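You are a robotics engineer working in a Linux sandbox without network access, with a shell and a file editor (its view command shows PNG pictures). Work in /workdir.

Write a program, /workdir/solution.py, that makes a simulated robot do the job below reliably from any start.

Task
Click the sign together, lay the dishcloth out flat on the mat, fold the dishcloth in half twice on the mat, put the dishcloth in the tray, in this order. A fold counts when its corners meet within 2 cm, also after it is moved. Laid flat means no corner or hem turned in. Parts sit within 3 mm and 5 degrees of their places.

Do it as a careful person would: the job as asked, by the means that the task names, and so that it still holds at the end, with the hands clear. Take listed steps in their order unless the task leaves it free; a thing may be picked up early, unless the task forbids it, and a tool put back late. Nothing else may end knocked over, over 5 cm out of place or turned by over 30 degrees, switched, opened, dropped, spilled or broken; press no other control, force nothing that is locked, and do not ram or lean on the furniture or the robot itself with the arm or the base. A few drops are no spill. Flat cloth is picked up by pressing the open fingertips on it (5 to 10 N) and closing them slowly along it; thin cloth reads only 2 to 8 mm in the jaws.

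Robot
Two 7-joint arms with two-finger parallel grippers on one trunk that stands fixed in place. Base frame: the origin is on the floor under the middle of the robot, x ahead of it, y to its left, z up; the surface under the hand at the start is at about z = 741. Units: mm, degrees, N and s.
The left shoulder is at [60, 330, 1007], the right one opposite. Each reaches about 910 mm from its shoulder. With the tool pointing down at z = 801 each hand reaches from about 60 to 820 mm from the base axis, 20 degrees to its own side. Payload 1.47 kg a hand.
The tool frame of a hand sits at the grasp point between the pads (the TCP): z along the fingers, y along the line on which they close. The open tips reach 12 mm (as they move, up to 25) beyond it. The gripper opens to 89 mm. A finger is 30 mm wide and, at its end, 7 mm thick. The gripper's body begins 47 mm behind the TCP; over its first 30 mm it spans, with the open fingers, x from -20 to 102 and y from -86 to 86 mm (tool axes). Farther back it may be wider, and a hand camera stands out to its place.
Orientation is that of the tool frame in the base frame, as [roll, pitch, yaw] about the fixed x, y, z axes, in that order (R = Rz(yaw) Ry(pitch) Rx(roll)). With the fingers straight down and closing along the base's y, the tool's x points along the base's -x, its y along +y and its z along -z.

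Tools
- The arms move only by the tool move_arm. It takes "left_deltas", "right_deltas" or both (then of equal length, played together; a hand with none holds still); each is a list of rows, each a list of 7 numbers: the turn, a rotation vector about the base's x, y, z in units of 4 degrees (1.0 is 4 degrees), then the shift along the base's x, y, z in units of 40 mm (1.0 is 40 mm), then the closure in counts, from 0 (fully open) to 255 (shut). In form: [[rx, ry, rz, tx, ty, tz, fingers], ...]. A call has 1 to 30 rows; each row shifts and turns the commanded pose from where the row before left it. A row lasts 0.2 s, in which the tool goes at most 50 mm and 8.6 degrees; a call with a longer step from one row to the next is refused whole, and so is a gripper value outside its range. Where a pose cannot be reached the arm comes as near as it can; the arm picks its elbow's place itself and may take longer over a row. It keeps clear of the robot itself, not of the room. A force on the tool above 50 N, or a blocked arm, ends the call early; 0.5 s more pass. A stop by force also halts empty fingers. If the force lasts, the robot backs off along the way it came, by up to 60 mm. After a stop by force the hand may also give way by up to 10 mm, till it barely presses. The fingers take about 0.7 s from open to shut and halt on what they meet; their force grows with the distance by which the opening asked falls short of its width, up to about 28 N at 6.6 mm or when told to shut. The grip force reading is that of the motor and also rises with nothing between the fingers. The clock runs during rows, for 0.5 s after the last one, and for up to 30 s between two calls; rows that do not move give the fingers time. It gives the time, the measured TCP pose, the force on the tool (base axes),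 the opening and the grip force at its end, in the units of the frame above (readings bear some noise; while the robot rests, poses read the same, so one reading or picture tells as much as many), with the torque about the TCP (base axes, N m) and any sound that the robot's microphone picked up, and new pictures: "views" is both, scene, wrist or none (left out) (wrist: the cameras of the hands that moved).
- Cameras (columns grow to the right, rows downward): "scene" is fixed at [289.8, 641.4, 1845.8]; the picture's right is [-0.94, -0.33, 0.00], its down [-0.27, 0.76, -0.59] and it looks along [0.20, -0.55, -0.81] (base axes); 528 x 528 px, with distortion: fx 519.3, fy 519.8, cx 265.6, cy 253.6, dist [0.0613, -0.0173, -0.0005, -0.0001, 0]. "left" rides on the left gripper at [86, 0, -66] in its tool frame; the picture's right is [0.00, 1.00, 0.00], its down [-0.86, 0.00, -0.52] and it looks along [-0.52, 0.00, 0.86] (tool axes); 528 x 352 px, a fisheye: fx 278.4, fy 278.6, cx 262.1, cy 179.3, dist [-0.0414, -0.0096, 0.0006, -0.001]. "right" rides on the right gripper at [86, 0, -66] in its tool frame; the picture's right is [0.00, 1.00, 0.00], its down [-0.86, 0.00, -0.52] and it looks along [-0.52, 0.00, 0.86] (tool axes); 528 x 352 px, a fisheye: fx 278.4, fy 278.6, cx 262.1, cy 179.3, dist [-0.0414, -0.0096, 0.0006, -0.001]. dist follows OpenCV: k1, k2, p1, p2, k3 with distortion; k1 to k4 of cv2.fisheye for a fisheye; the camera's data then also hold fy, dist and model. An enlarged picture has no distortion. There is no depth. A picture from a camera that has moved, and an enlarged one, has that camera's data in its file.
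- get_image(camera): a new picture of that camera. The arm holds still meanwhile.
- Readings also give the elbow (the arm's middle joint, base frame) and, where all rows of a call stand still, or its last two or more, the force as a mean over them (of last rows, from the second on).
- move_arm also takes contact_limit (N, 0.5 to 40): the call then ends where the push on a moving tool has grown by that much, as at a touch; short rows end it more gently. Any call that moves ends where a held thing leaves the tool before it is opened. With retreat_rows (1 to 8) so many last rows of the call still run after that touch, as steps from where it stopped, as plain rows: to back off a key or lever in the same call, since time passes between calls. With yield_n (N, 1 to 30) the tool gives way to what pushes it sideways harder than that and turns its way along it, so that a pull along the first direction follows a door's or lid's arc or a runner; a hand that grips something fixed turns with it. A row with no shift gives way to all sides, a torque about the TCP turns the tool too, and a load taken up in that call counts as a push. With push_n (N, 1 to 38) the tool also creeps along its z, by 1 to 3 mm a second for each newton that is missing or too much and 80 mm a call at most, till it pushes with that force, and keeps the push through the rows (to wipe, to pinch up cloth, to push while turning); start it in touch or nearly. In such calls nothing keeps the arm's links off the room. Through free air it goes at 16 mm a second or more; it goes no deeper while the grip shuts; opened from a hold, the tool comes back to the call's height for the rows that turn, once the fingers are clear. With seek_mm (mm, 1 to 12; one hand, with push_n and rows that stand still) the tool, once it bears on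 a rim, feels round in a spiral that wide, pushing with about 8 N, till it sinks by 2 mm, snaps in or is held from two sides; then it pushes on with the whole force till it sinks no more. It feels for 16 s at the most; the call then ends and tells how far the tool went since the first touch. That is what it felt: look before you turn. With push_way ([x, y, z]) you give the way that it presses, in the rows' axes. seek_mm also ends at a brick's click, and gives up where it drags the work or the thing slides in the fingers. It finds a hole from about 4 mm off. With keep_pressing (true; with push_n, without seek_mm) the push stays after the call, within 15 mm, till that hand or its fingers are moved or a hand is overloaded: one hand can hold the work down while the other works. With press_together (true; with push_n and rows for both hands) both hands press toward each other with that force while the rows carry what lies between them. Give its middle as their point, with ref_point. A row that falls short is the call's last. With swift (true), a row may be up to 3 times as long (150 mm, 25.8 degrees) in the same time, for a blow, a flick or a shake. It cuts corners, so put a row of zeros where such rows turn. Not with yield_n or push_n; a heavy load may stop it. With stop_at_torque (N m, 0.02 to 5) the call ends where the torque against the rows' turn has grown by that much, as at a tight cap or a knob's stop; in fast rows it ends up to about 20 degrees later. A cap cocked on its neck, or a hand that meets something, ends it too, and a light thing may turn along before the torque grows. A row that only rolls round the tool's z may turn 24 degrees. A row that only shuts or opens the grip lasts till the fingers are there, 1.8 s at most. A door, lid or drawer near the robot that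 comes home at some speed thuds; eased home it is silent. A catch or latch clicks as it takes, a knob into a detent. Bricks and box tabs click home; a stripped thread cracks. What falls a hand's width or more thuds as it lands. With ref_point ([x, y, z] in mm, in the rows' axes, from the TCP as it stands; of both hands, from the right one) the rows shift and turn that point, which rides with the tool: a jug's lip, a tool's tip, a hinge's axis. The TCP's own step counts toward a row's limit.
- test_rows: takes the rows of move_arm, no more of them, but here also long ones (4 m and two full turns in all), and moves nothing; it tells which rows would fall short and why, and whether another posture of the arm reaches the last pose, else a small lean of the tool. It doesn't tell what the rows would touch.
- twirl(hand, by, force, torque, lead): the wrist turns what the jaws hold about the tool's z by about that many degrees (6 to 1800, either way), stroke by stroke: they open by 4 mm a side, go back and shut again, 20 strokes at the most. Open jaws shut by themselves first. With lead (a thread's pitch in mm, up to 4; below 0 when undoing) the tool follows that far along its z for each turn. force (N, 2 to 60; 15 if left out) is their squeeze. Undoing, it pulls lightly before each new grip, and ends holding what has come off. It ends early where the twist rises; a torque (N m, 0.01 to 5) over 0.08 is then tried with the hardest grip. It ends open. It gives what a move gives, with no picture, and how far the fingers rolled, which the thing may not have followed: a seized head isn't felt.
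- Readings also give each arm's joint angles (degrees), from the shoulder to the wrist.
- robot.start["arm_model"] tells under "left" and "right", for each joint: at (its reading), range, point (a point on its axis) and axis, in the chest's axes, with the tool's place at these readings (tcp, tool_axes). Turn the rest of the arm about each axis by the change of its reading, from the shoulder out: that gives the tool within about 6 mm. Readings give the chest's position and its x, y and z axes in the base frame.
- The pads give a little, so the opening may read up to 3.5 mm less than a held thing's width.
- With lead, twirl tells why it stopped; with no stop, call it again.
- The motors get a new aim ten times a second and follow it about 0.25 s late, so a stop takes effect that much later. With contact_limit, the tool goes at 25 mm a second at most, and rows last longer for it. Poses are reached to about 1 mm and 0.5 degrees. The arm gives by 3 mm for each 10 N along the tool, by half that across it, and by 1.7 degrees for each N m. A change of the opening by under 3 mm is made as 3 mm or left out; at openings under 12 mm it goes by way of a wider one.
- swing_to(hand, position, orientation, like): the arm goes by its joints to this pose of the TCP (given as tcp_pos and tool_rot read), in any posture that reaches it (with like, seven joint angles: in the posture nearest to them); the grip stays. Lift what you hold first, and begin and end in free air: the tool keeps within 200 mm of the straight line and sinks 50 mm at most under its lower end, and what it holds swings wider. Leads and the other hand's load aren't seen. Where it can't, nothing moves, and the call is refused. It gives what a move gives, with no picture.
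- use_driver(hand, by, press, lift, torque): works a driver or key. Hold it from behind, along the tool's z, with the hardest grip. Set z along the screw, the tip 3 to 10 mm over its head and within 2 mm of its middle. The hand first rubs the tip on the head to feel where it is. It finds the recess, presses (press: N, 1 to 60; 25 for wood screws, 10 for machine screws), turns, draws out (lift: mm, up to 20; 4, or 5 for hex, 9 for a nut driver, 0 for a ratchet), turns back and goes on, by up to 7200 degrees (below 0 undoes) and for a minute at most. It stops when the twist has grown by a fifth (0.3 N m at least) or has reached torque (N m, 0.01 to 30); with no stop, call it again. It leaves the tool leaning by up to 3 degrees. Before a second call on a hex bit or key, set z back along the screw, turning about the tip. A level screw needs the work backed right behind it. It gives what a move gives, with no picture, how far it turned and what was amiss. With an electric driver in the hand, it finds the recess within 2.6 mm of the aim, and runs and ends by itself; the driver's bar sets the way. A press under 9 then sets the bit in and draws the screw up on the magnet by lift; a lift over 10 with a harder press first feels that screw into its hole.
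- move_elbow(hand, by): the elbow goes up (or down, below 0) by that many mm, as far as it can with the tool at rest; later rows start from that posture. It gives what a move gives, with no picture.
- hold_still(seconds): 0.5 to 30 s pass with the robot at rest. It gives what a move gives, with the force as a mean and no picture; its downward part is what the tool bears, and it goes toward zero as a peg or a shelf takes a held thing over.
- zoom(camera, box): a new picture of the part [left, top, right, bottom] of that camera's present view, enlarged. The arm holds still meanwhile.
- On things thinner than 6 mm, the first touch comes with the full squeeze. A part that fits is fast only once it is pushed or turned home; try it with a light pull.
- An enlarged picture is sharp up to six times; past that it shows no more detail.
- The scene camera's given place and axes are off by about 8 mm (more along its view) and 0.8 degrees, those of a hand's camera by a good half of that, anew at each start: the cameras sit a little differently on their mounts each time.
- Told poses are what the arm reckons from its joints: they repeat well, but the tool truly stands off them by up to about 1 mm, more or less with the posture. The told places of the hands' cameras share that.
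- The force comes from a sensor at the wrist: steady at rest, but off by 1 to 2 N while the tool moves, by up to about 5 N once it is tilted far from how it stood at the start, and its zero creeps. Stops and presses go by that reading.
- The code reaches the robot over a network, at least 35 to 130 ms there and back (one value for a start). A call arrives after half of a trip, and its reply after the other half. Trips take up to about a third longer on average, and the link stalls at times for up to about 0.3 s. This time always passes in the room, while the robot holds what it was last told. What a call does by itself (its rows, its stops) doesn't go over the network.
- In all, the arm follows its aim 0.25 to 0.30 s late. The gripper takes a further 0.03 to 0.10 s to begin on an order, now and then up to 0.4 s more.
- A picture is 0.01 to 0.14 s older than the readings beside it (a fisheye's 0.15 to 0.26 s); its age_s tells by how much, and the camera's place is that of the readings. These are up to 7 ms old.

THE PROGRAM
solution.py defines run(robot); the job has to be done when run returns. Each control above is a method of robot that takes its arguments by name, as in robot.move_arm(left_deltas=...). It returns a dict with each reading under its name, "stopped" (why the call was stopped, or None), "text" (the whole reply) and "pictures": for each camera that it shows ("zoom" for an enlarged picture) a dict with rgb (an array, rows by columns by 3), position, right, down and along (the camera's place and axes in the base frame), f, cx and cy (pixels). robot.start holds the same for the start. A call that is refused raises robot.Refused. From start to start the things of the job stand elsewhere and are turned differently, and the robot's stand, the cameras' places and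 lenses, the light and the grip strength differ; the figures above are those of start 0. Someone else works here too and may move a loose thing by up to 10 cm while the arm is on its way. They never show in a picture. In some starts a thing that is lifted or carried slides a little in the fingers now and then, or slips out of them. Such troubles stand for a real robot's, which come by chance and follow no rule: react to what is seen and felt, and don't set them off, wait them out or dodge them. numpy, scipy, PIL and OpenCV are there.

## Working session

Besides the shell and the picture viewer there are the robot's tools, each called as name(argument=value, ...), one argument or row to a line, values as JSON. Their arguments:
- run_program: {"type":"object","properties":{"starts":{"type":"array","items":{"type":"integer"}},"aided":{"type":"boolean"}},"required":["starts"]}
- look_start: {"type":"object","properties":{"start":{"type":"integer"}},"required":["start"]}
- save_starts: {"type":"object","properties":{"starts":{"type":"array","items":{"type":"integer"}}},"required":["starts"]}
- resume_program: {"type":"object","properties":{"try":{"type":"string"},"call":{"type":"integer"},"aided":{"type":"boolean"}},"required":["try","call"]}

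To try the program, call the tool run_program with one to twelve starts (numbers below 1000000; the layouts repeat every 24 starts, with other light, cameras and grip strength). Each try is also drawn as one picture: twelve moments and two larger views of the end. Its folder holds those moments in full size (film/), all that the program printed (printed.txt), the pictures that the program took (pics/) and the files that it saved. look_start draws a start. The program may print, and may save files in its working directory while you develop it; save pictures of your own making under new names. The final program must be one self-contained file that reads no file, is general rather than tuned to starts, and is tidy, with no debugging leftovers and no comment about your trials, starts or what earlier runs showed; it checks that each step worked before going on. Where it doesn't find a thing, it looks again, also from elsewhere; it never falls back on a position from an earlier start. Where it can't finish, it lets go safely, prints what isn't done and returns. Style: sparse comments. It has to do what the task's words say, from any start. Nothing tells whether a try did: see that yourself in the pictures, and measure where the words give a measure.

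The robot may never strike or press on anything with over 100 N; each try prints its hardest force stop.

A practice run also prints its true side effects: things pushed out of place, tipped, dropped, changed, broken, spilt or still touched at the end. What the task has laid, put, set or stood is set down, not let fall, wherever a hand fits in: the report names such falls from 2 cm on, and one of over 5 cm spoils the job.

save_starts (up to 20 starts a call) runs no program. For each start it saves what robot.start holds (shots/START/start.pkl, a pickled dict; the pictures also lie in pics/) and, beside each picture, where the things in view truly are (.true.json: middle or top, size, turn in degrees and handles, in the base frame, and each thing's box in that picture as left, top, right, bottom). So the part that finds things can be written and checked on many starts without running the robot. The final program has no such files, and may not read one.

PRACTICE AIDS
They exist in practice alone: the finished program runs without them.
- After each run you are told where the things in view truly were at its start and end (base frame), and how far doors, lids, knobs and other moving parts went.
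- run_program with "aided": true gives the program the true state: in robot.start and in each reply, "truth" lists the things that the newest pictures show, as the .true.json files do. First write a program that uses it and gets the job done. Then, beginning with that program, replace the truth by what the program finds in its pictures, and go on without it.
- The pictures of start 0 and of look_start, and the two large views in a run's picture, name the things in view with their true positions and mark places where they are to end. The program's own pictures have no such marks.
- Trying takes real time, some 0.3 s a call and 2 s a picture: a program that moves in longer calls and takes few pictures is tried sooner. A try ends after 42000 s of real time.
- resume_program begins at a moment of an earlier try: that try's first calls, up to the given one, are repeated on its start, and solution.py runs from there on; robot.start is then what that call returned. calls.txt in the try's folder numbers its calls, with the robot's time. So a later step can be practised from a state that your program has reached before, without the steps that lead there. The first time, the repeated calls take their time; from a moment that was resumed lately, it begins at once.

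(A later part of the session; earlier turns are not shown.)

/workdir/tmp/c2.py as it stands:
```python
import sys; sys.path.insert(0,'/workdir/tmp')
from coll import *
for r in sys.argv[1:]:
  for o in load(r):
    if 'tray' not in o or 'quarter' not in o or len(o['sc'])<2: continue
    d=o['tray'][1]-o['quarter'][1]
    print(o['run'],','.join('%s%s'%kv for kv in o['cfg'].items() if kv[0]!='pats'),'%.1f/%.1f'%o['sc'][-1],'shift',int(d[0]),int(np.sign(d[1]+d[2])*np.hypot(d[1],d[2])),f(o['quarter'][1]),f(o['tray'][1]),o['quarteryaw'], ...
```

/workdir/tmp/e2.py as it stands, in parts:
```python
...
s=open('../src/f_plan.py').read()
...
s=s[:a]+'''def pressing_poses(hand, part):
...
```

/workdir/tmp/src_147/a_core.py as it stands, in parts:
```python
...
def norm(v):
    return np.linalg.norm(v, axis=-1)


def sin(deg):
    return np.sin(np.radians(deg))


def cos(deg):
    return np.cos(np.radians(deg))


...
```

run_program(
  starts=[72,73,74,75,76,77,78,79,80,82,83,85],
  aided=true,
)

```text
start 72: the program ran to its end; ended at 259 s after 140 calls; force stops 0; side effects: none; picture: runs/149_start72/film.png
truly, at the start (base frame, mm): card frame middle [678.0, -317.0, 769.0], turned -164.0 degrees; offer card middle [693.0, 149.0, 778.0], turned -87.0 degrees; header clip middle [689.0, 272.0, 755.0], turned 82.0 degrees; sign post middle [685.0, -209.0, 749.0], turned 176.0 degrees; sign post middle [670.0, -111.0, 749.0], turned 98.0 degrees; dishcloth middle [458.0, 253.0, 739.0], its own corners [[316.0, 462.0, 741.0], [273.0, 199.0, 674.0], [592.0, 52.0, 742.0], [691.0, 315.0, 741.0]], 100% lying open; mat top [490.0, -100.0, 741.0], turned -90.0 degrees; show tray top [545.0, -543.0, 744.0], turned -80.0 degrees
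truly, at the end (base frame, mm): card frame middle [678.0, -317.0, 769.0], turned -164.0 degrees; offer card middle [693.0, 149.0, 778.0], turned -87.0 degrees; header clip middle [689.0, 272.0, 755.0], turned 82.0 degrees; sign post middle [685.0, -207.0, 749.0], turned 86.0 degrees; sign post middle [670.0, -111.0, 749.0], turned 98.0 degrees; dishcloth middle [566.0, -520.0, 751.0], its own corners [[626.0, -424.0, 759.0], [622.0, -425.0, 755.0], [608.0, -414.0, 775.0], [595.0, -418.0, 770.0]], 27% lying open; mat top [490.0, -100.0, 741.0], turned -90.0 degrees; show tray top [546.0, -544.0, 744.0], turned -80.0 degrees; tray middle [546.0, -544.0, 772.0], turned -80.0 degrees

start 73: the program ran to its end; ended at 344 s after 185 calls; force stops 0; side effects: none; picture: runs/149_start73/film.png
truly, at the start (base frame, mm): card frame middle [697.0, -111.0, 769.0], turned 155.0 degrees; offer card middle [720.0, 269.0, 778.0], turned -76.0 degrees; header clip middle [720.0, 394.0, 755.0], turned -136.0 degrees; sign post middle [685.0, 221.0, 750.0], turned -93.0 degrees; sign post middle [765.0, 160.0, 749.0], turned -97.0 degrees; dishcloth middle [477.0, 346.0, 741.0], its own corners [[274.0, 496.0, 736.0], [271.0, 214.0, 738.0], [672.0, 204.0, 741.0], [676.0, 479.0, 741.0]], 100% lying open; mat top [490.0, 0.0, 741.0], turned -90.0 degrees; show tray top [533.0, -393.0, 744.0], turned -91.0 degrees; card block middle [718.0, 269.0, 750.0], turned -76.0 degrees; tray middle [533.0, -393.0, 771.0], turned -91.0 degrees; sign foot middle [715.0, 100.0, 752.0], turned -90.0 degrees
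truly, at the end (base frame, mm): card frame middle [697.0, -111.0, 769.0], turned 155.0 degrees; offer card middle [718.0, 269.0, 778.0], turned -74.0 degrees; header clip middle [720.0, 394.0, 755.0], turned -136.0 degrees; sign post middle [641.0, 220.0, 750.0], turned 98.0 degrees; sign post middle [765.0, 160.0, 749.0], turned -97.0 degrees; dishcloth middle [487.0, -385.0, 750.0], its own corners [[546.0, -301.0, 763.0], [538.0, -289.0, 767.0], [548.0, -289.0, 764.0], [549.0, -292.0, 758.0]], 26% lying open; mat top [490.0, 0.0, 741.0], turned -90.0 degrees; show tray top [534.0, -402.0, 744.0], turned -90.0 degrees; tray middle [534.0, -402.0, 772.0], turned -90.0 degrees

start 74: the program ran to its end; ended at 290 s after 164 calls; force stops 0; side effects: none; picture: runs/149_start74/film.png
truly, at the start (base frame, mm): card frame middle [746.0, -218.0, 768.0], turned 42.0 degrees; offer card middle [724.0, 163.0, 778.0], turned -62.0 degrees; header clip middle [749.0, 254.0, 755.0], turned -138.0 degrees; sign post middle [667.0, -189.0, 749.0], turned -68.0 degrees; dishcloth middle [449.0, 237.0, 739.0], its own corners [[273.0, 397.0, 711.0], [276.0, 119.0, 690.0], [634.0, 90.0, 742.0], [655.0, 361.0, 741.0]], 95% lying open; mat top [490.0, -100.0, 741.0], turned -90.0 degrees; show tray top [610.0, -449.0, 744.0], turned -94.0 degrees; card block middle [723.0, 162.0, 750.0], turned -62.0 degrees; sign foot middle [715.0, 0.0, 752.0], turned -90.0 degrees
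truly, at the end (base frame, mm): card frame middle [746.0, -218.0, 768.0], turned 42.0 degrees; offer card middle [724.0, 163.0, 778.0], turned -62.0 degrees; header clip middle [749.0, 254.0, 755.0], turned -138.0 degrees; sign post middle [615.0, 198.0, 749.0], turned 124.0 degrees; sign post middle [667.0, -189.0, 749.0], turned -68.0 degrees; dishcloth middle [538.0, -430.0, 751.0], its own corners [[588.0, -337.0, 766.0], [582.0, -338.0, 764.0], [599.0, -335.0, 767.0], [598.0, -334.0, 765.0]], 27% lying open; mat top [490.0, -100.0, 741.0], turned -90.0 degrees; show tray top [610.0, -449.0, 744.0], turned -94.0 degrees; tray middle [610.0, -449.0, 771.0], turned -94.0 degrees
Trying again: move_arm was refused: row 1 steps farther than a row can; nothing moved.

start 75: the program ran to its end; ended at 290 s after 153 calls; force stops 0; side effects: none; picture: runs/149_start75/film.png
truly, at the start (base frame, mm): card frame middle [620.0, -316.0, 769.0], turned -156.0 degrees; offer card middle [679.0, 106.0, 778.0], turned -88.0 degrees; header clip middle [637.0, 122.0, 755.0], turned -90.0 degrees; sign post middle [657.0, -143.0, 749.0], turned 165.0 degrees; sign post middle [663.0, -226.0, 749.0], turned -94.0 degrees; dishcloth middle [408.0, 213.0, 740.0], its own corners [[218.0, 345.0, 702.0], [217.0, 64.0, 725.0], [614.0, 87.0, 741.0], [593.0, 368.0, 741.0]], 100% lying open; mat top [440.0, -150.0, 741.0], turned -90.0 degrees; show tray top [544.0, -545.0, 744.0], turned -101.0 degrees; card block middle [677.0, 106.0, 750.0], turned -88.0 degrees; sign foot middle [665.0, -50.0, 752.0], turned -90.0 degrees; leaflet middle [838.0, -18.0, 873.0], turned -98.0 degrees
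truly, at the end (base frame, mm): card frame middle [620.0, -316.0, 769.0], turned -156.0 degrees; offer card middle [679.0, 106.0, 778.0], turned -88.0 degrees; header clip middle [637.0, 122.0, 755.0], turned -90.0 degrees; sign post middle [657.0, -143.0, 749.0], turned 165.0 degrees; sign post middle [663.0, -226.0, 749.0], turned -94.0 degrees; dishcloth middle [470.0, -512.0, 752.0], its own corners [[561.0, -443.0, 759.0], [555.0, -440.0, 757.0], [553.0, -432.0, 763.0], [553.0, -437.0, 753.0]], 26% lying open; mat top [440.0, -150.0, 741.0], turned -90.0 degrees; show tray top [544.0, -545.0, 744.0], turned -101.0 degrees; tray middle [544.0, -545.0, 771.0], turned -101.0 degrees

start 76: the program ran to its end; ended at 269 s after 151 calls; force stops 0; side effects: none; picture: runs/149_start76/film.png
truly, at the start (base frame, mm): card frame middle [619.0, -209.0, 769.0], turned 18.0 degrees; offer card middle [644.0, 78.0, 778.0], turned -92.0 degrees; header clip middle [706.0, 148.0, 755.0], turned 96.0 degrees; sign post middle [659.0, -328.0, 749.0], turned 115.0 degrees; sign post middle [742.0, -320.0, 749.0], turned -153.0 degrees; dishcloth middle [402.0, 270.0, 739.0], its own corners [[249.0, 472.0, 741.0], [223.0, 204.0, 671.0], [547.0, 77.0, 742.0], [631.0, 345.0, 741.0]], 100% lying open; mat top [440.0, -150.0, 741.0], turned -90.0 degrees; show tray top [490.0, -585.0, 744.0], turned -92.0 degrees
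truly, at the end (base frame, mm): card frame middle [619.0, -209.0, 769.0], turned 18.0 degrees; offer card middle [644.0, 78.0, 778.0], turned -92.0 degrees; header clip middle [706.0, 148.0, 755.0], turned 96.0 degrees; sign post middle [659.0, -328.0, 749.0], turned 115.0 degrees; sign post middle [742.0, -320.0, 749.0], turned -153.0 degrees; dishcloth middle [434.0, -560.0, 751.0], its own corners [[501.0, -477.0, 764.0], [499.0, -476.0, 763.0], [491.0, -469.0, 773.0], [495.0, -469.0, 771.0]], 26% lying open; mat top [440.0, -150.0, 741.0], turned -90.0 degrees; show tray top [490.0, -585.0, 744.0], turned -92.0 degrees; tray middle [490.0, -585.0, 772.0], turned -92.0 degrees

start 77: the program ran to its end; ended at 246 s after 141 calls; force stops 0; side effects: none; picture: runs/149_start77/film.png
truly, at the start (base frame, mm): card frame middle [683.0, -55.0, 768.0], turned -178.0 degrees; offer card middle [697.0, 162.0, 778.0], turned -103.0 degrees; header clip middle [634.0, 251.0, 755.0], turned 95.0 degrees; sign post middle [738.0, -223.0, 749.0], turned 125.0 degrees; sign post middle [677.0, -166.0, 749.0], turned -86.0 degrees; dishcloth middle [400.0, 307.0, 739.0], its own corners [[221.0, 406.0, 675.0], [227.0, 132.0, 738.0], [622.0, 213.0, 741.0], [561.0, 488.0, 741.0]], 100% lying open; mat top [440.0, -50.0, 741.0], turned -90.0 degrees; show tray top [524.0, -487.0, 744.0], turned -81.0 degrees; sign foot middle [665.0, 50.0, 752.0], turned -90.0 degrees; card block middle [696.0, 162.0, 750.0], turned -103.0 degrees; tray middle [524.0, -487.0, 771.0], turned -81.0 degrees
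truly, at the end (base frame, mm): card frame middle [683.0, -55.0, 768.0], turned -178.0 degrees; offer card middle [697.0, 162.0, 778.0], turned -103.0 degrees; header clip middle [634.0, 251.0, 755.0], turned 95.0 degrees; sign post middle [738.0, -223.0, 749.0], turned 125.0 degrees; sign post middle [677.0, -166.0, 749.0], turned -86.0 degrees; dishcloth middle [516.0, -472.0, 750.0], its own corners [[575.0, -375.0, 755.0], [573.0, -377.0, 753.0], [559.0, -365.0, 769.0], [562.0, -368.0, 762.0]], 27% lying open; mat top [440.0, -50.0, 741.0], turned -90.0 degrees; show tray top [524.0, -487.0, 744.0], turned -81.0 degrees; tray middle [524.0, -487.0, 771.0], turned -81.0 degrees

start 78: the program ran to its end; ended at 274 s after 146 calls; force stops 0; side effects: none; picture: runs/149_start78/film.png
truly, at the start (base frame, mm): card frame middle [730.0, -184.0, 768.0], turned 11.0 degrees; offer card middle [705.0, 273.0, 778.0], turned -88.0 degrees; header clip middle [632.0, 271.0, 755.0], turned 58.0 degrees; sign post middle [732.0, 163.0, 749.0], turned -108.0 degrees; sign post middle [698.0, 32.0, 749.0], turned -12.0 degrees; dishcloth middle [421.0, 375.0, 740.0], its own corners [[241.0, 553.0, 741.0], [213.0, 275.0, 709.0], [593.0, 205.0, 742.0], [638.0, 483.0, 741.0]], 100% lying open; mat top [440.0, 50.0, 741.0], turned -90.0 degrees; show tray top [475.0, -394.0, 744.0], turned -90.0 degrees; tray middle [475.0, -394.0, 771.0], turned -90.0 degrees; sign foot middle [665.0, 150.0, 752.0], turned -90.0 degrees; card block middle [703.0, 273.0, 750.0], turned -88.0 degrees
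truly, at the end (base frame, mm): card frame middle [730.0, -184.0, 768.0], turned 11.0 degrees; offer card middle [705.0, 273.0, 778.0], turned -88.0 degrees; header clip middle [632.0, 271.0, 755.0], turned 58.0 degrees; sign post middle [732.0, 163.0, 749.0], turned -108.0 degrees; sign post middle [698.0, 32.0, 749.0], turned -12.0 degrees; dishcloth middle [442.0, -379.0, 750.0], its own corners [[502.0, -288.0, 761.0], [496.0, -284.0, 764.0], [498.0, -281.0, 765.0], [499.0, -282.0, 761.0]], 26% lying open; mat top [440.0, 50.0, 741.0], turned -90.0 degrees; show tray top [475.0, -394.0, 744.0], turned -90.0 degrees; tray middle [475.0, -394.0, 771.0], turned -90.0 degrees

start 79: the program ran to its end; ended at 252 s after 137 calls; force stops 0; side effects: none; picture: runs/149_start79/film.png
truly, at the start (base frame, mm): card frame middle [712.0, -244.0, 768.0], turned 175.0 degrees; offer card middle [581.0, 219.0, 778.0], turned -60.0 degrees; header clip middle [592.0, 334.0, 755.0], turned -137.0 degrees; sign post middle [651.0, -147.0, 749.0], turned -98.0 degrees; sign post middle [597.0, -94.0, 749.0], turned 95.0 degrees; dishcloth middle [361.0, 337.0, 739.0], its own corners [[212.0, 542.0, 741.0], [173.0, 276.0, 679.0], [502.0, 141.0, 742.0], [592.0, 407.0, 741.0]], 100% lying open; mat top [390.0, -50.0, 741.0], turned -90.0 degrees; show tray top [499.0, -434.0, 744.0], turned -95.0 degrees; card block middle [579.0, 218.0, 750.0], turned -60.0 degrees; sign foot middle [615.0, 50.0, 752.0], turned -90.0 degrees; leaflet middle [812.0, 90.0, 873.0], turned -90.0 degrees
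truly, at the end (base frame, mm): card frame middle [712.0, -244.0, 768.0], turned 175.0 degrees; offer card middle [581.0, 219.0, 778.0], turned -60.0 degrees; header clip middle [585.0, 335.0, 755.0], turned -144.0 degrees; sign post middle [651.0, -147.0, 749.0], turned -98.0 degrees; sign post middle [597.0, -94.0, 749.0], turned 95.0 degrees; dishcloth middle [447.0, -408.0, 751.0], its own corners [[506.0, -322.0, 772.0], [502.0, -323.0, 768.0], [494.0, -314.0, 779.0], [497.0, -315.0, 775.0]], 27% lying open; mat top [390.0, -50.0, 741.0], turned -90.0 degrees; show tray top [499.0, -434.0, 744.0], turned -95.0 degrees; tray middle [499.0, -434.0, 771.0], turned -95.0 degrees

start 80: the program ran to its end; ended at 327 s after 174 calls; force stops 0; side effects: none; picture: runs/149_start80/film.png
truly, at the start (base frame, mm): card frame middle [684.0, -127.0, 768.0], turned -114.0 degrees; offer card middle [679.0, 257.0, 778.0], turned -88.0 degrees; header clip middle [702.0, 403.0, 755.0], turned 6.0 degrees; sign post middle [610.0, 261.0, 749.0], turned -27.0 degrees; sign post middle [803.0, -183.0, 749.0], turned 130.0 degrees; dishcloth middle [409.0, 314.0, 740.0], its own corners [[273.0, 526.0, 741.0], [222.0, 265.0, 677.0], [545.0, 121.0, 742.0], [633.0, 347.0, 741.0]], 97% lying open; mat top [440.0, 0.0, 741.0], turned -90.0 degrees; show tray top [522.0, -421.0, 744.0], turned -87.0 degrees; card block middle [677.0, 256.0, 750.0], turned -88.0 degrees; sign foot middle [665.0, 100.0, 752.0], turned -90.0 degrees; tray middle [522.0, -421.0, 771.0], turned -87.0 degrees
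truly, at the end (base frame, mm): card frame middle [684.0, -127.0, 768.0], turned -114.0 degrees; offer card middle [679.0, 257.0, 778.0], turned -88.0 degrees; header clip middle [702.0, 403.0, 755.0], turned 6.0 degrees; sign post middle [610.0, 261.0, 749.0], turned -27.0 degrees; sign post middle [803.0, -183.0, 749.0], turned 130.0 degrees; dishcloth middle [466.0, -409.0, 750.0], its own corners [[536.0, -317.0, 757.0], [531.0, -320.0, 752.0], [518.0, -307.0, 765.0], [520.0, -312.0, 756.0]], 27% lying open; mat top [440.0, 0.0, 741.0], turned -90.0 degrees; show tray top [522.0, -421.0, 744.0], turned -87.0 degrees; tray middle [522.0, -421.0, 771.0], turned -87.0 degrees

start 82: the program ran to its end; ended at 239 s after 136 calls; force stops 0; side effects: none; picture: runs/149_start82/film.png
truly, at the start (base frame, mm): card frame middle [700.0, -240.0, 768.0], turned -79.0 degrees; offer card middle [743.0, 162.0, 778.0], turned -100.0 degrees; header clip middle [721.0, 269.0, 755.0], turned -3.0 degrees; sign post middle [676.0, -98.0, 750.0], turned -20.0 degrees; sign post middle [767.0, -70.0, 749.0], turned 109.0 degrees; dishcloth middle [461.0, 312.0, 740.0], its own corners [[267.0, 431.0, 698.0], [274.0, 153.0, 736.0], [673.0, 198.0, 741.0], [637.0, 477.0, 741.0]], 100% lying open; mat top [490.0, -50.0, 741.0], turned -90.0 degrees; show tray top [592.0, -472.0, 744.0], turned -91.0 degrees; sign foot middle [715.0, 50.0, 752.0], turned -90.0 degrees
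truly, at the end (base frame, mm): card frame middle [700.0, -240.0, 768.0], turned -79.0 degrees; offer card middle [743.0, 162.0, 778.0], turned -100.0 degrees; header clip middle [721.0, 269.0, 755.0], turned -3.0 degrees; sign post middle [676.0, -98.0, 750.0], turned -20.0 degrees; sign post middle [767.0, -70.0, 749.0], turned 109.0 degrees; dishcloth middle [501.0, -453.0, 753.0], its own corners [[567.0, -365.0, 760.0], [564.0, -364.0, 760.0], [566.0, -361.0, 761.0], [565.0, -362.0, 757.0]], 24% lying open; mat top [490.0, -50.0, 741.0], turned -90.0 degrees; show tray top [592.0, -472.0, 744.0], turned -91.0 degrees; tray middle [592.0, -472.0, 771.0], turned -91.0 degrees

start 83: the program ran to its end; ended at 263 s after 147 calls; force stops 0; side effects: none; picture: runs/149_start83/film.png
truly, at the start (base frame, mm): card frame middle [715.0, -44.0, 768.0], turned 104.0 degrees; offer card middle [625.0, 317.0, 778.0], turned -119.0 degrees; header clip middle [758.0, 407.0, 755.0], turned -20.0 degrees; sign post middle [694.0, -169.0, 749.0], turned -71.0 degrees; sign post middle [615.0, 53.0, 750.0], turned -17.0 degrees; dishcloth middle [400.0, 460.0, 739.0], its own corners [[233.0, 651.0, 740.0], [225.0, 379.0, 673.0], [556.0, 276.0, 742.0], [623.0, 549.0, 741.0]], 99% lying open; mat top [440.0, 50.0, 741.0], turned -90.0 degrees; show tray top [565.0, -367.0, 744.0], turned -94.0 degrees; card block middle [623.0, 318.0, 750.0], turned -119.0 degrees; tray middle [565.0, -367.0, 771.0], turned -94.0 degrees; sign foot middle [665.0, 150.0, 752.0], turned -90.0 degrees
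truly, at the end (base frame, mm): card frame middle [715.0, -44.0, 768.0], turned 104.0 degrees; offer card middle [625.0, 317.0, 778.0], turned -119.0 degrees; header clip middle [758.0, 407.0, 755.0], turned -20.0 degrees; sign post middle [694.0, -169.0, 749.0], turned -71.0 degrees; sign post middle [615.0, 53.0, 750.0], turned -17.0 degrees; dishcloth middle [496.0, -351.0, 751.0], its own corners [[550.0, -259.0, 762.0], [549.0, -256.0, 763.0], [553.0, -254.0, 763.0], [555.0, -256.0, 760.0]], 26% lying open; mat top [440.0, 50.0, 741.0], turned -90.0 degrees; show tray top [565.0, -367.0, 744.0], turned -94.0 degrees; tray middle [565.0, -367.0, 771.0], turned -94.0 degrees; stock carton middle [870.0, -470.0, 795.0], turned -90.0 degrees

start 85: the program ran to its end; ended at 249 s after 136 calls; force stops 0; side effects: none; picture: runs/149_start85/film.png
truly, at the start (base frame, mm): card frame middle [709.0, -202.0, 768.0], turned -128.0 degrees; offer card middle [615.0, 223.0, 778.0], turned -64.0 degrees; header clip middle [547.0, 405.0, 755.0], turned 57.0 degrees; sign post middle [599.0, -66.0, 775.0], turned -109.0 degrees; sign post middle [591.0, -142.0, 749.0], turned -141.0 degrees; dishcloth middle [373.0, 349.0, 742.0], its own corners [[222.0, 549.0, 741.0], [165.0, 282.0, 697.0], [521.0, 160.0, 742.0], [585.0, 426.0, 751.0]], 100% lying open; mat top [390.0, -50.0, 741.0], turned -90.0 degrees; show tray top [501.0, -437.0, 744.0], turned -84.0 degrees; card block middle [613.0, 223.0, 750.0], turned -64.0 degrees; sign foot middle [615.0, 50.0, 752.0], turned -90.0 degrees; tray middle [501.0, -437.0, 771.0], turned -84.0 degrees; leaflet middle [774.0, 87.0, 873.0], turned -91.0 degrees
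truly, at the end (base frame, mm): card frame middle [709.0, -202.0, 768.0], turned -128.0 degrees; offer card middle [615.0, 223.0, 778.0], turned -64.0 degrees; header clip middle [547.0, 405.0, 755.0], turned 57.0 degrees; sign post middle [599.0, -66.0, 775.0], turned -109.0 degrees; sign post middle [591.0, -142.0, 749.0], turned -141.0 degrees; dishcloth middle [446.0, -420.0, 751.0], its own corners [[488.0, -326.0, 770.0], [488.0, -326.0, 767.0], [484.0, -318.0, 778.0], [488.0, -320.0, 772.0]], 26% lying open; mat top [390.0, -50.0, 741.0], turned -90.0 degrees; show tray top [501.0, -437.0, 744.0], turned -84.0 degrees; tray middle [501.0, -437.0, 771.0], turned -84.0 degrees
```

```bash
cd /workdir; python3 tmp/coll.py 149; python3 tmp/c2.py 149; grep -h FAILED runs/149_*/log.txt
```

```text
149:72 so22,bite25 [20,-6][5,-10] p0 sc 8/7 8/7 B [4,4,8] | Q [[20,-4,0],[0,-6,2],[1,-2,10]] 21 dy 3 | [-1,-5,11] - | T [[13,-2,-5],[-12,-13,-20],[-16,-13,-16]] 33 m0.94
149:73 so22,bite30,psi6 [1,-4][2,-4] p19 sc 9/4 7/4 B [33,-1,14] | Q [[1,-4,-2],[14,8,0],[25,-14,18]] 34 dy 33 | [14,-13,17] - | T [[-1,-3,-6],[10,1,3],[3,-12,-1]] 15 m0.88
149:74 so0,bite25,psi-6 [-3,-9][7,-10] p59 sc 8/6 4/4 B [28,4,10] | Q [[-2,-9,0],[21,2,4],[28,4,12]] 34 dy 7 | [23,-1,11] - | T [[1,1,-2],[17,-1,-3],[11,0,-1]] 18 m0.93
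149:75 so-22,bite25 [0,-4][5,-6] p25 sc 8/6 13/11 B [11,9,6] | Q [[0,-4,-1],[4,-2,2],[13,5,10]] 19 dy 1 | [-6,-12,8] - | T [[-1,-5,-10],[-4,-7,-6],[-10,-9,-4]] 14 m0.88
149:76 so22,bite25,psi6 [-3,1][1,-5] p5 sc 8/6 8/6 B [-1,-4,2] | Q [[-2,1,-2],[-3,-2,0],[-1,-5,2]] 7 dy 2 | [-2,-5,2] - | T [[-4,0,-2],[-8,-7,-10],[-10,-8,-9]] 16 m0.94
149:77 so22,bite30 [-1,-5][4,-6] p0 sc 6/5 7/6 B [3,6,2] | Q [[0,-4,-1],[0,-3,2],[5,3,3]] 10 dy 0 | [3,1,3] - | T [[-2,-3,-7],[-12,-14,-16],[-14,-13,-14]] 24 m0.94
149:78 so0,bite25 [0,-4][4,-7] p0 sc 6/6 4/4 B [6,1,9] | Q [[-1,-4,-2],[2,1,0],[5,0,8]] 12 dy 17 | [2,-4,9] - | T [[-1,-1,-4],[2,-3,-1],[-3,-7,-4]] 9 m0.91
149:79 so22,bite25,psi-6 [-2,-5][6,-8] p24 sc 6/6 8/6 B [7,2,11] | Q [[-1,-5,-1],[3,-2,2],[7,3,10]] 16 dy 1 | [7,1,10] - | T [[-3,-1,-4],[-7,-10,-11],[-11,-10,-7]] 16 m0.90
149:80 so22,bite30 [-2,-6][5,-7] p0 sc 8/6 7/7 B [9,11,8] | Q [[-1,-5,-1],[1,-3,2],[9,7,10]] 20 dy 2 | [6,5,11] - | T [[-2,-5,-9],[-12,-14,-13],[-17,-11,-8]] 23 m0.93
149:82 so-22,bite30 [-1,-6][4,-7] p0 sc 6/6 4/4 B [5,-4,10] | Q [[0,-6,-1],[2,-2,2],[5,-4,9]] 11 dy 3 | [3,-6,9] - | T [[1,-1,-4],[2,-3,-1],[-1,-4,-1]] 5 m0.85
149:83 so0,bite30,psi6 [1,2][2,-2] p0 sc 9/4 4/4 B [20,-12,21] | Q [[1,2,-1],[3,10,0],[19,-3,19]] 29 dy 30 | [11,-8,19] - | T [[-2,-2,-3],[4,-2,0],[4,-5,-1]] 7 m0.87
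149:85 so22,bite25,psi-6 [-4,-10][7,-9] p13 sc 8/7 8/5 B [12,-7,13] | Q [[-3,-9,0],[5,-4,2],[12,-6,12]] 19 dy 1 | [13,-6,11] - | T [[-3,-3,-6],[-2,-9,-11],[-2,-9,-8]] 14 m0.90
149:72 so22,bite25 7.5/6.8 shift -12 -23 [0,-6,2] [-12,-13,-20] 104 100 33
149:73 so22,bite30,psi6 7.1/3.7 shift -4 -7 [14,8,0] [10,1,3] 90 94 15
149:74 so0,bite25,psi-6 3.7/3.7 shift -4 -7 [21,2,4] [17,-1,-3] 98 98 18
149:75 so-22,bite25 12.9/11.2 shift -8 -9 [4,-2,2] [-4,-7,-6] 96 78 14
149:76 so22,bite25,psi6 7.6/5.9 shift -5 -11 [-3,-2,0] [-8,-7,-10] 90 90 16
149:77 so22,bite30 6.8/6.1 shift -12 -21 [0,-3,2] [-12,-14,-16] 105 100 24
149:78 so0,bite25 3.6/3.6 shift 0 -4 [2,1,0] [2,-3,-1] 96 96 9
149:79 so22,bite25,psi-6 8.1/6.3 shift -10 -15 [3,-2,2] [-7,-10,-11] 98 98 16
149:80 so22,bite30 7.2/6.8 shift -13 -18 [1,-3,2] [-12,-14,-13] 98 94 23
149:82 so-22,bite30 3.9/3.6 shift 0 -3 [2,-2,2] [2,-3,-1] 98 90 5
149:83 so0,bite30,psi6 4.0/3.7 shift 1 -12 [3,10,0] [4,-2,0] 98 96 7
149:85 so22,bite25,psi-6 7.5/4.8 shift -7 -13 [5,-4,2] [-2,-9,-11] 100 105 14
#110 FAILED move_arm was refused: row 1 steps farther than a row can; nothing moved < call _logged play together rise
```

```bash
cd /workdir
cat > tmp/c3.py <<'E'
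import sys,glob,numpy as np
for r in sys.argv[1:]:
  for d in sorted(glob.glob('/workdir/runs/%s_start*'%r)):
    try: L=[l.split()[1:] for l in open(d+'/log.txt')]
    except OSError: continue
    g=lambda k,n=None:[w for w in L if w and w[0]==k and (n is None or len(w)==n)]
    try:
        S=np.array(eval(g('strip',2)[-1][1])); Q=np.array(eval(g('quarter',2)[0][1])); yaw=float([w for w in g('strip') if 'yaw' in w][-1][4]); far=g('far')[-1]; top=g('top')[-1]
    except IndexError: continue
    v=np.array([np.cos(np.radians(yaw)),np.sin(np.radians(yaw)),0]); u=-np.cross(v,[0,0,1]); B=np.array([u,v]).T
    op=np.array(eval([w for w in g('open',3) if w[2][0]=='y'][-1][1])); dn=np.array(eval(g('down')[-1][1])); br=g('brushed')[-1]; sc=g('scoop')[0]
    fe=np.array(eval(far[-1]))@B
    print(d.split('/')[-1].replace('_start',':'),far[1][0],'yaw%.0f'%yaw,'pull',top[1],'lean %.0f'%((S[2]-S[1])@u),'c1 moved',((Q[1]-S[1])@B).round().astype(int),'seen',fe.round().astype(int),'sc',sc[2],'down',dn[1,0],dn[2,0],'open',op[1,:2],op[2],'Q',((Q[2]-Q[1])@B).round().astype(int),'drag',int(br[2][1:])-int([w for w in g('open',3) if w[2][0]=='y'][-1][2][1:]))
E
python3 tmp/c3.py 143 147 148 149 | sort -k5,5n | tr -s ' '; grep -E "open m|draw|pinch|level|held" runs/149_start72/log.txt; grep -B6 -A6 FAILED runs/149_start74/log.txt | cut -c1-150
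```

```text
143:72 r yaw102 pull 0 lean -4 c1 moved [ 1 -6] seen [ 5 -7] sc 6.8 down 5 8 open [ 9 -6] [ 12 -12 9] Q [ 7 -6] drag 3
143:78 l yaw93 pull 0 lean -3 c1 moved [3 4] seen [ 6 -9] sc 6.0 down 6 9 open [13 -1] [ 17 -13 18] Q [13 -2] drag 14
143:82 r yaw94 pull 0 lean -3 c1 moved [ 4 -7] seen [ 6 -6] sc 5.7 down 6 8 open [13 -2] [ 16 -11 16] Q [12 -2] drag 0
143:90 l yaw94 pull 0 lean -10 c1 moved [ 2 21] seen [ 6 -7] sc 6.4 down 2 7 open [10 -4] [14 -9 16] Q [10 -3] drag 31
143:94 r yaw94 pull 0 lean 0 c1 moved [ 2 -7] seen [ 2 -6] sc 6.2 down 3 11 open [ 9 -6] [ 15 -11 14] Q [ 9 -6] drag 0
147:144 r yaw103 pull 0 lean 5 c1 moved [1 2] seen [ 5 -5] sc 7.2 down 5 11 open [8 3] [12 -8 18] Q [7 2] drag 11
147:149 r yaw103 pull 0 lean 5 c1 moved [ 5 18] seen [ 1 -5] sc 5.2 down 6 26 open [11 10] [ 8 -43 25] Q [10 11] drag 22
147:152 r yaw94 pull 0 lean -12 c1 moved [ 0 -4] seen [ 4 -5] sc 5.9 down 4 7 open [ 3 -6] [ 6 -15 17] Q [ 2 -6] drag 2
147:154 r yaw94 pull 0 lean -3 c1 moved [ 1 -5] seen [ 7 -4] sc 6.0 down 4 4 open [ 3 -4] [ 5 -13 15] Q [ 1 -4] drag 1
147:155 l yaw98 pull 0 lean -1 c1 moved [-3 31] seen [ 5 -10] sc 7.2 down 8 13 open [5 2] [ 18 -55 28] Q [5 1] drag 42
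148:72 r yaw102 pull 0 lean -1 c1 moved [ 0 -5] seen [ 1 -7] sc 6.5 down 6 13 open [ 8 -2] [ 14 -15 19] Q [ 7 -4] drag 2
148:77 r yaw102 pull 0 lean -4 c1 moved [ 1 -7] seen [ 4 -7] sc 6.5 down -1 4 open [ 1 -6] [ 6 -11 15] Q [ 0 -5] drag 2
148:78 l yaw92 pull 0 lean -7 c1 moved [ 1 11] seen [ 6 -7] sc 5.6 down 1 4 open [6 2] [ 8 -11 19] Q [6 2] drag 20
148:80 r yaw94 pull 0 lean -13 c1 moved [-1 -5] seen [ 8 -4] sc 6.4 down -1 1 open [ 3 -5] [ 6 -12 14] Q [ 1 -5] drag 2
149:72 r yaw102 pull 0 lean -7 c1 moved [-1 -1] seen [ 7 -5] sc 7.1 down 2 6 open [ 1 -7] [ 4 -14 17] Q [-1 -7] drag 4
149:77 r yaw102 pull 0 lean -4 c1 moved [ 4 -6] seen [ 5 -8] sc 4.8 down -2 9 open [ 1 -3] [ 8 -5 12] Q [ 0 -3] drag 1
149:78 l yaw92 pull 0 lean -7 c1 moved [3 6] seen [ 6 -8] sc 5.6 down -1 2 open [3 2] [ 6 -5 15] Q [2 2] drag 17
149:80 r yaw94 pull 0 lean -14 c1 moved [-1 -6] seen [ 7 -4] sc 6.4 down 4 6 open [ 4 -5] [ 7 -13 17] Q [ 1 -3] drag 2
149:82 r yaw94 pull 0 lean -4 c1 moved [ 3 -6] seen [ 8 -4] sc 5.7 down 1 5 open [ 2 -1] [ 6 -9 16] Q [ 2 -1] drag 2
149:83 l yaw98 pull 0 lean -1 c1 moved [-11 28] seen [ 6 -8] sc 3.7 down 15 22 open [6 7] [ 39 -58 45] Q [ 4 11] drag 31
147:148 r yaw88 pull 2 lean 3 c1 moved [ -2 -10] seen [ 0 -8] sc 4.0 down 31 37 open [29 26] [ 26 -17 4] Q [29 25] drag 0
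147:150 l yaw92 pull 2 lean -7 c1 moved [-1 17] seen [ 5 -7] sc 6.4 down -1 1 open [ 1 -4] [ 4 -9 14] Q [ 2 -4] drag 26
148:76 r yaw90 pull 2 lean -5 c1 moved [-1 -8] seen [ 5 -6] sc 5.9 down -2 2 open [ 1 -2] [ 6 -8 16] Q [-1 -2] drag 1
143:76 r yaw90 pull 3 lean -3 c1 moved [ 1 -10] seen [ 3 -7] sc 6.9 down -2 2 open [ 4 -1] [ 8 -6 13] Q [ 2 -1] drag 2
149:76 r yaw90 pull 5 lean -3 c1 moved [ 1 -17] seen [ 1 -11] sc 5.6 down -1 -2 open [-2 -1] [ 0 -6 3] Q [-3 -1] drag 1
149:85 r yaw99 pull 13 lean -1 c1 moved [ 2 -30] seen [ 4 -15] sc 6.8 down 8 12 open [ 6 -4] [ 12 -16 19] Q [ 6 -4] drag 0
143:85 r yaw99 pull 16 lean -4 c1 moved [ 3 -37] seen [ 4 -20] sc 6.0 down 6 14 open [11 -2] [20 -9 12] Q [10 -3] drag 0
147:145 l yaw92 pull 16 lean -2 c1 moved [ 1 -7] seen [ 9 -8] sc 6.4 down 4 7 open [ 6 -2] [ 9 -16 19] Q [ 6 -2] drag 21
148:73 l yaw92 pull 17 lean -4 c1 moved [ 3 -4] seen [ 4 -10] sc 5.6 down 2 7 open [ 0 -4] [ 6 -16 20] Q [ 0 -4] drag 25
143:73 l yaw92 pull 18 lean -5 c1 moved [ 4 -6] seen [ 2 -12] sc 5.6 down -5 0 open [ 1 -5] [ 5 -12 16] Q [ 1 -6] drag 26
149:73 l yaw92 pull 19 lean -4 c1 moved [-13 -15] seen [ -2 -21] sc 3.7 down 20 26 open [16 5] [ 26 -24 15] Q [13 9] drag 30
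148:75 r yaw94 pull 23 lean -2 c1 moved [ 3 -38] seen [ 7 -12] sc 6.3 down 3 4 open [ 5 -8] [ 8 -9 15] Q [ 4 -8] drag 1
143:75 r yaw94 pull 24 lean -6 c1 moved [ 6 -39] seen [ 9 -10] sc 6.3 down 6 12 open [14 -3] [ 17 -19 19] Q [13 -3] drag 0
148:79 r yaw96 pull 24 lean -0 c1 moved [ 3 -44] seen [ 4 -14] sc 6.3 down 6 8 open [ 4 -2] [ 8 -10 16] Q [ 4 -2] drag 0
149:79 r yaw96 pull 24 lean 1 c1 moved [ 4 -41] seen [ 7 -13] sc 6.0 down 6 6 open [ 4 -3] [ 7 -14 18] Q [ 3 -3] drag 1
143:79 r yaw96 pull 25 lean -1 c1 moved [ 4 -45] seen [ 9 -14] sc 6.9 down 6 10 open [ 8 -3] [ 12 -19 18] Q [ 8 -3] drag 0
149:75 r yaw94 pull 25 lean -6 c1 moved [ 2 -41] seen [ 6 -13] sc 5.6 down 4 10 open [ 6 -2] [ 13 -14 18] Q [ 4 -2] drag 1
147:147 r yaw94 pull 28 lean -8 c1 moved [ 2 -44] seen [ 8 -11] sc 6.3 down 1 5 open [6 0] [10 -7 15] Q [5 0] drag 2
143:91 l yaw87 pull 46 lean -11 c1 moved [ 0 -42] seen [ 9 -9] sc 5.7 down 2 5 open [ 9 -4] [15 -9 15] Q [10 -4] drag 18
149:74 r yaw98 pull 59 lean 1 c1 moved [ -3 -70] seen [ 8 -9] sc 6.0 down 41 36 open [22 2] [ 28 -12 27] Q [21 3] drag 8
143:74 r yaw98 pull 61 lean -2 c1 moved [ 12 -70] seen [21 -5] sc 6.0 down 11 15 open [19 -1] [ 22 -10 16] Q [19 -1] drag 5
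#12 open m0.87 a0.91 yaw -22 at [-30,350] warp 3 err 51 w [287,283]
#33 open m0.91 a0.95 yaw 88 at [-6,0] warp 3 err 3 w [286,277]
#47 level [ 14. -13.]
#48 level [ 5. -4.]
#49 level [ 0. -8.]
#50 level [3. 4.]
#51 pinch [2.4, 2.4]
#53 held [2.4, 2.4]
#80 down [[-3,-9,0],[41,-80,19],[36,-83,8]] y198
#82 open [[-2,-8,0],[22,2,11],[28,-12,27]] y198
#84 brushed [[-2,-8,0],[21,3,5],[28,4,10]] y206
#93 tray sure 0.88 [ 612. -448.  740.] -3.0
#102 quarter [[66,198,1],[63,206,1],[42,206,6],[35,206,14]]
#102 quarter m0.98 a1.06 yaw 98 [[-2,-8,0],[21,3,5],[28,4,13]] SPREAD 35
#110 FAILED move_arm was refused: row 1 steps farther than a row can; nothing moved < call _logged play together rise
#118 tray sure 0.88 [ 612. -448.  740.] -3.0
#128 quarter [[66,197,1],[63,205,1],[43,205,5],[35,205,13]]
#128 quarter m0.98 a1.06 yaw 98 [[-2,-8,0],[20,3,4],[28,4,12]] SPREAD 34
#138 quarter [[67,196,1],[64,205,1],[43,204,5],[36,205,13]]
#138 quarter m0.98 a1.06 yaw 98 [[-2,-9,0],[21,2,4],[28,4,12]] SPREAD 34
#138 way 14.1 [-0.02  0.21 -0.98] heading -84
```

```bash
cd /workdir; head -3 runs/149_start78/calls.txt | cut -c1-300; ls runs/149_start78 runs/149_start78/pics | head -20; for s in 78 83 73 77 80 82; do n=$(grep " brushed" runs/149_start$s/log.txt | cut -d' ' -f1 | tr -d '#'); echo == $s; sed -n "$((n-6)),$((n-1))p" runs/149_start$s/calls.txt | tr '\n' ';' | cut -c1-300; echo; done
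```

```text
1 3.8 s swing_to
2 4.7 s move_arm
3 8.1 s swing_to
runs/149_start78:
calls.txt
film
film.png
log.txt
pics
printed.txt
solution.py
state.pkl

runs/149_start78/pics:
000_left.json
000_left.png
000_right.json
000_right.png
000_scene.json
000_scene.png
006_left.json
006_left.png
015_right.json
== 78
83 167.4 s get_image;84 171.1 s move_arm;85 171.2 s get_image;86 173.5 s move_arm;87 173.6 s get_image;88 175.6 s move_arm;

== 83
84 158.6 s get_image;85 162.3 s move_arm;86 162.4 s get_image;87 164.6 s move_arm;88 164.7 s get_image;89 166.7 s move_arm;

== 73
122 235.0 s get_image;123 238.7 s move_arm;124 238.7 s get_image;125 240.9 s move_arm;126 241.0 s get_image;127 243.0 s move_arm;

== 77
78 142.9 s get_image;79 146.6 s move_arm;80 146.7 s get_image;81 148.9 s move_arm;82 148.9 s get_image;83 150.9 s move_arm;

== 80
117 230.4 s get_image;118 234.3 s move_arm;119 234.4 s get_image;120 236.7 s move_arm;121 236.8 s get_image;122 238.9 s move_arm;

== 82
78 146.8 s get_image;79 150.6 s move_arm;80 150.7 s get_image;81 152.9 s move_arm;82 153.2 s get_image;83 155.2 s move_arm;
```

```bash
cd /workdir; grep -hE "^#[0-9]+ (strip|place)" runs/149_start72/log.txt runs/148_start72/log.txt; grep -h "strip m" runs/1[34]*/log.txt | awk '{print $3,$4,$(NF-1),$NF}' | python3 -c "
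import sys,numpy as np
R=[(l.split(),eval(l.split()[2]),eval(l.split()[3])) for l in sys.stdin if '[' in l.split()[2]]
print(len(R)); [print(r[0]) for r in R if max(abs(r[1][0]),abs(r[2][0]-4))>7]
print(np.percentile([float(r[0][1][1:]) for r in R],[5,25,50,75,95]))"; n=$(grep "strip m" runs/149_start72/log.txt | cut -d' ' -f1 | tr -d '#'); ls runs/149_start72/pics/*.png | tr '\n' ' ' | sed 's/runs.149_start72.pics.//g'; echo $n
```

```text
#39 place [30,0,0] 102
#67 strip [[11,204,1],[29,214,1],[119,-174,4],[116,-185,2]]
#67 strip m0.92 a0.98 yaw 102 B-T left,right [20,-6] [5,-10]
#106 place [30,0,0] 102
#133 strip [[38,206,1],[36,209,2],[120,-182,3],[116,-190,2]]
#133 strip m0.93 a0.99 yaw 102 B-T left,right [-1,-3] [6,-7]
124
['m0.91', 'a0.97', '[22,-1]', '[2,-8]']
['m0.92', 'a0.98', '[8,-7]', '[4,-10]']
['m0.91', 'a0.97', '[20,-4]', '[6,-7]']
['m0.98', 'a1.03', '[1,8]', '[-32,5]']
['m0.92', 'a0.98', '[11,-6]', '[5,-10]']
['m0.97', 'a1.05', '[38,7]', '[0,7]']
['m0.92', 'a0.98', '[20,-6]', '[5,-10]']
[0.97 0.98 0.99 1.   1.  ]
000_left.png 000_right.png 000_scene.png 006_left.png 013_right.png 014_scene.png 033_left.png 041_right.png 042_scene.png 045_right.png 049_right.png 077_left.png 084_right.png 085_scene.png 100_scene.png 102_right.png 104_scene.png 106_scene.png 108_scene.png 114_right.png 118_right.png 122_left.png 127_right.png 128_scene.png 129_zoom.png 138_scene.png 148_scene.png 151_scene.png 159_right.png 163_right.png 164_scene.png 165_zoom.png 67
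```

```bash
cd /workdir; cat > tmp/c4.py <<'E'
import sys,glob,numpy as np
R=[]
for d in sorted(glob.glob('/workdir/runs/1[345]*_start*')):
    try: L=[l.split()[1:] for l in open(d+'/log.txt')]
    except OSError: continue
    g=lambda k,n=None:[w for w in L if w and w[0]==k and (n is None or len(w)==n)]
    try:
        O=np.array(eval(g('open',2)[-1][1])); s=[w for w in g('strip') if 'yaw' in w][0]; l,r=eval(s[-2]),eval(s[-1])
    except (IndexError,NameError,SyntaxError): continue
    O=O[:,:2]; O=O[[((O-O.mean(0))@k).argmax() for k in ((-1,1),(1,1),(-1,-1),(1,-1))]]
    wl,wr=np.linalg.norm(O[0]-O[1]),np.linalg.norm(O[2]-O[3])
    R.append((d.split('/')[-1],round(wl),round(wr),l,r,' '.join(g('pinch')[0][1:]),len(g('level')),' '.join(g('level')[0][1:]),' '.join(g('level')[-1][1:]),len(g('open',2)),s[4]))
for r in R:
    if max(abs(r[3][0]),abs(r[4][0]-4))>7: print(*r)
print(np.percentile([r[1] for r in R],[5,25,50,75,95]),np.percentile([r[2] for r in R],[5,25,50,75,95]))
print([(r[1],r[3][0]) for r in R if r[1]<275])
import collections; print(collections.Counter(r[5] for r in R).most_common(12)); print(collections.Counter(r[9] for r in R))
E
python3 tmp/c4.py
```

```text
134_start124 275 282 [22, -1] [2, -8] [4.0, 2.6] 5 [ 5. -11.] [10. 2.] 2 90
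135_start72 278 281 [8, -7] [4, -10] [2.4, 2.4] 3 [ 0. -11.] [2. 2.] 2 102
139_start72 277 280 [20, -4] [6, -7] [4.8, 2.4] 5 [ 4. -14.] [ 8. -1.] 2 102
142_start98 278 277 [1, 8] [-32, 5] [2.4, 5.1] 3 [ 8. -12.] [ 0. -2.] 5 100
143_start72 276 280 [11, -6] [5, -10] [2.4, 2.4] 4 [-2. -6.] [ 4. -0.] 2 102
147_start148 241 281 [38, 7] [0, 7] [2.3, 2.9] 2 [ 14. -13.] [-1. -2.] 7 88
149_start72 276 281 [20, -6] [5, -10] [2.4, 2.4] 4 [ 14. -13.] [3. 4.] 2 102
[274. 277. 278. 279. 280.] [274. 279. 280. 281. 282.]
[(274, 1), (273, 0), (270, -2), (269, -2), (274, 1), (274, -2), (274, -2), (241, 38), (274, -2), (274, -4)]
[('[2.4, 2.4]', 27), ('[2.3, 2.3]', 22), ('[2.5, 2.5]', 12), ('[3.2, 3.2]', 4), ('[4.3, 2.3]', 4), ('[3.2, 2.8]', 3), ('[2.4, 4.8]', 3), ('[3.2, 2.3]', 2), ('[2.4, 2.8]', 2), ('[4.8, 2.4]', 2), ('[2.8, 3.2]', 2), ('[2.4, 4.4]', 1)]
Counter({2: 77, 3: 26, 5: 10, 4: 4, 7: 1})
```

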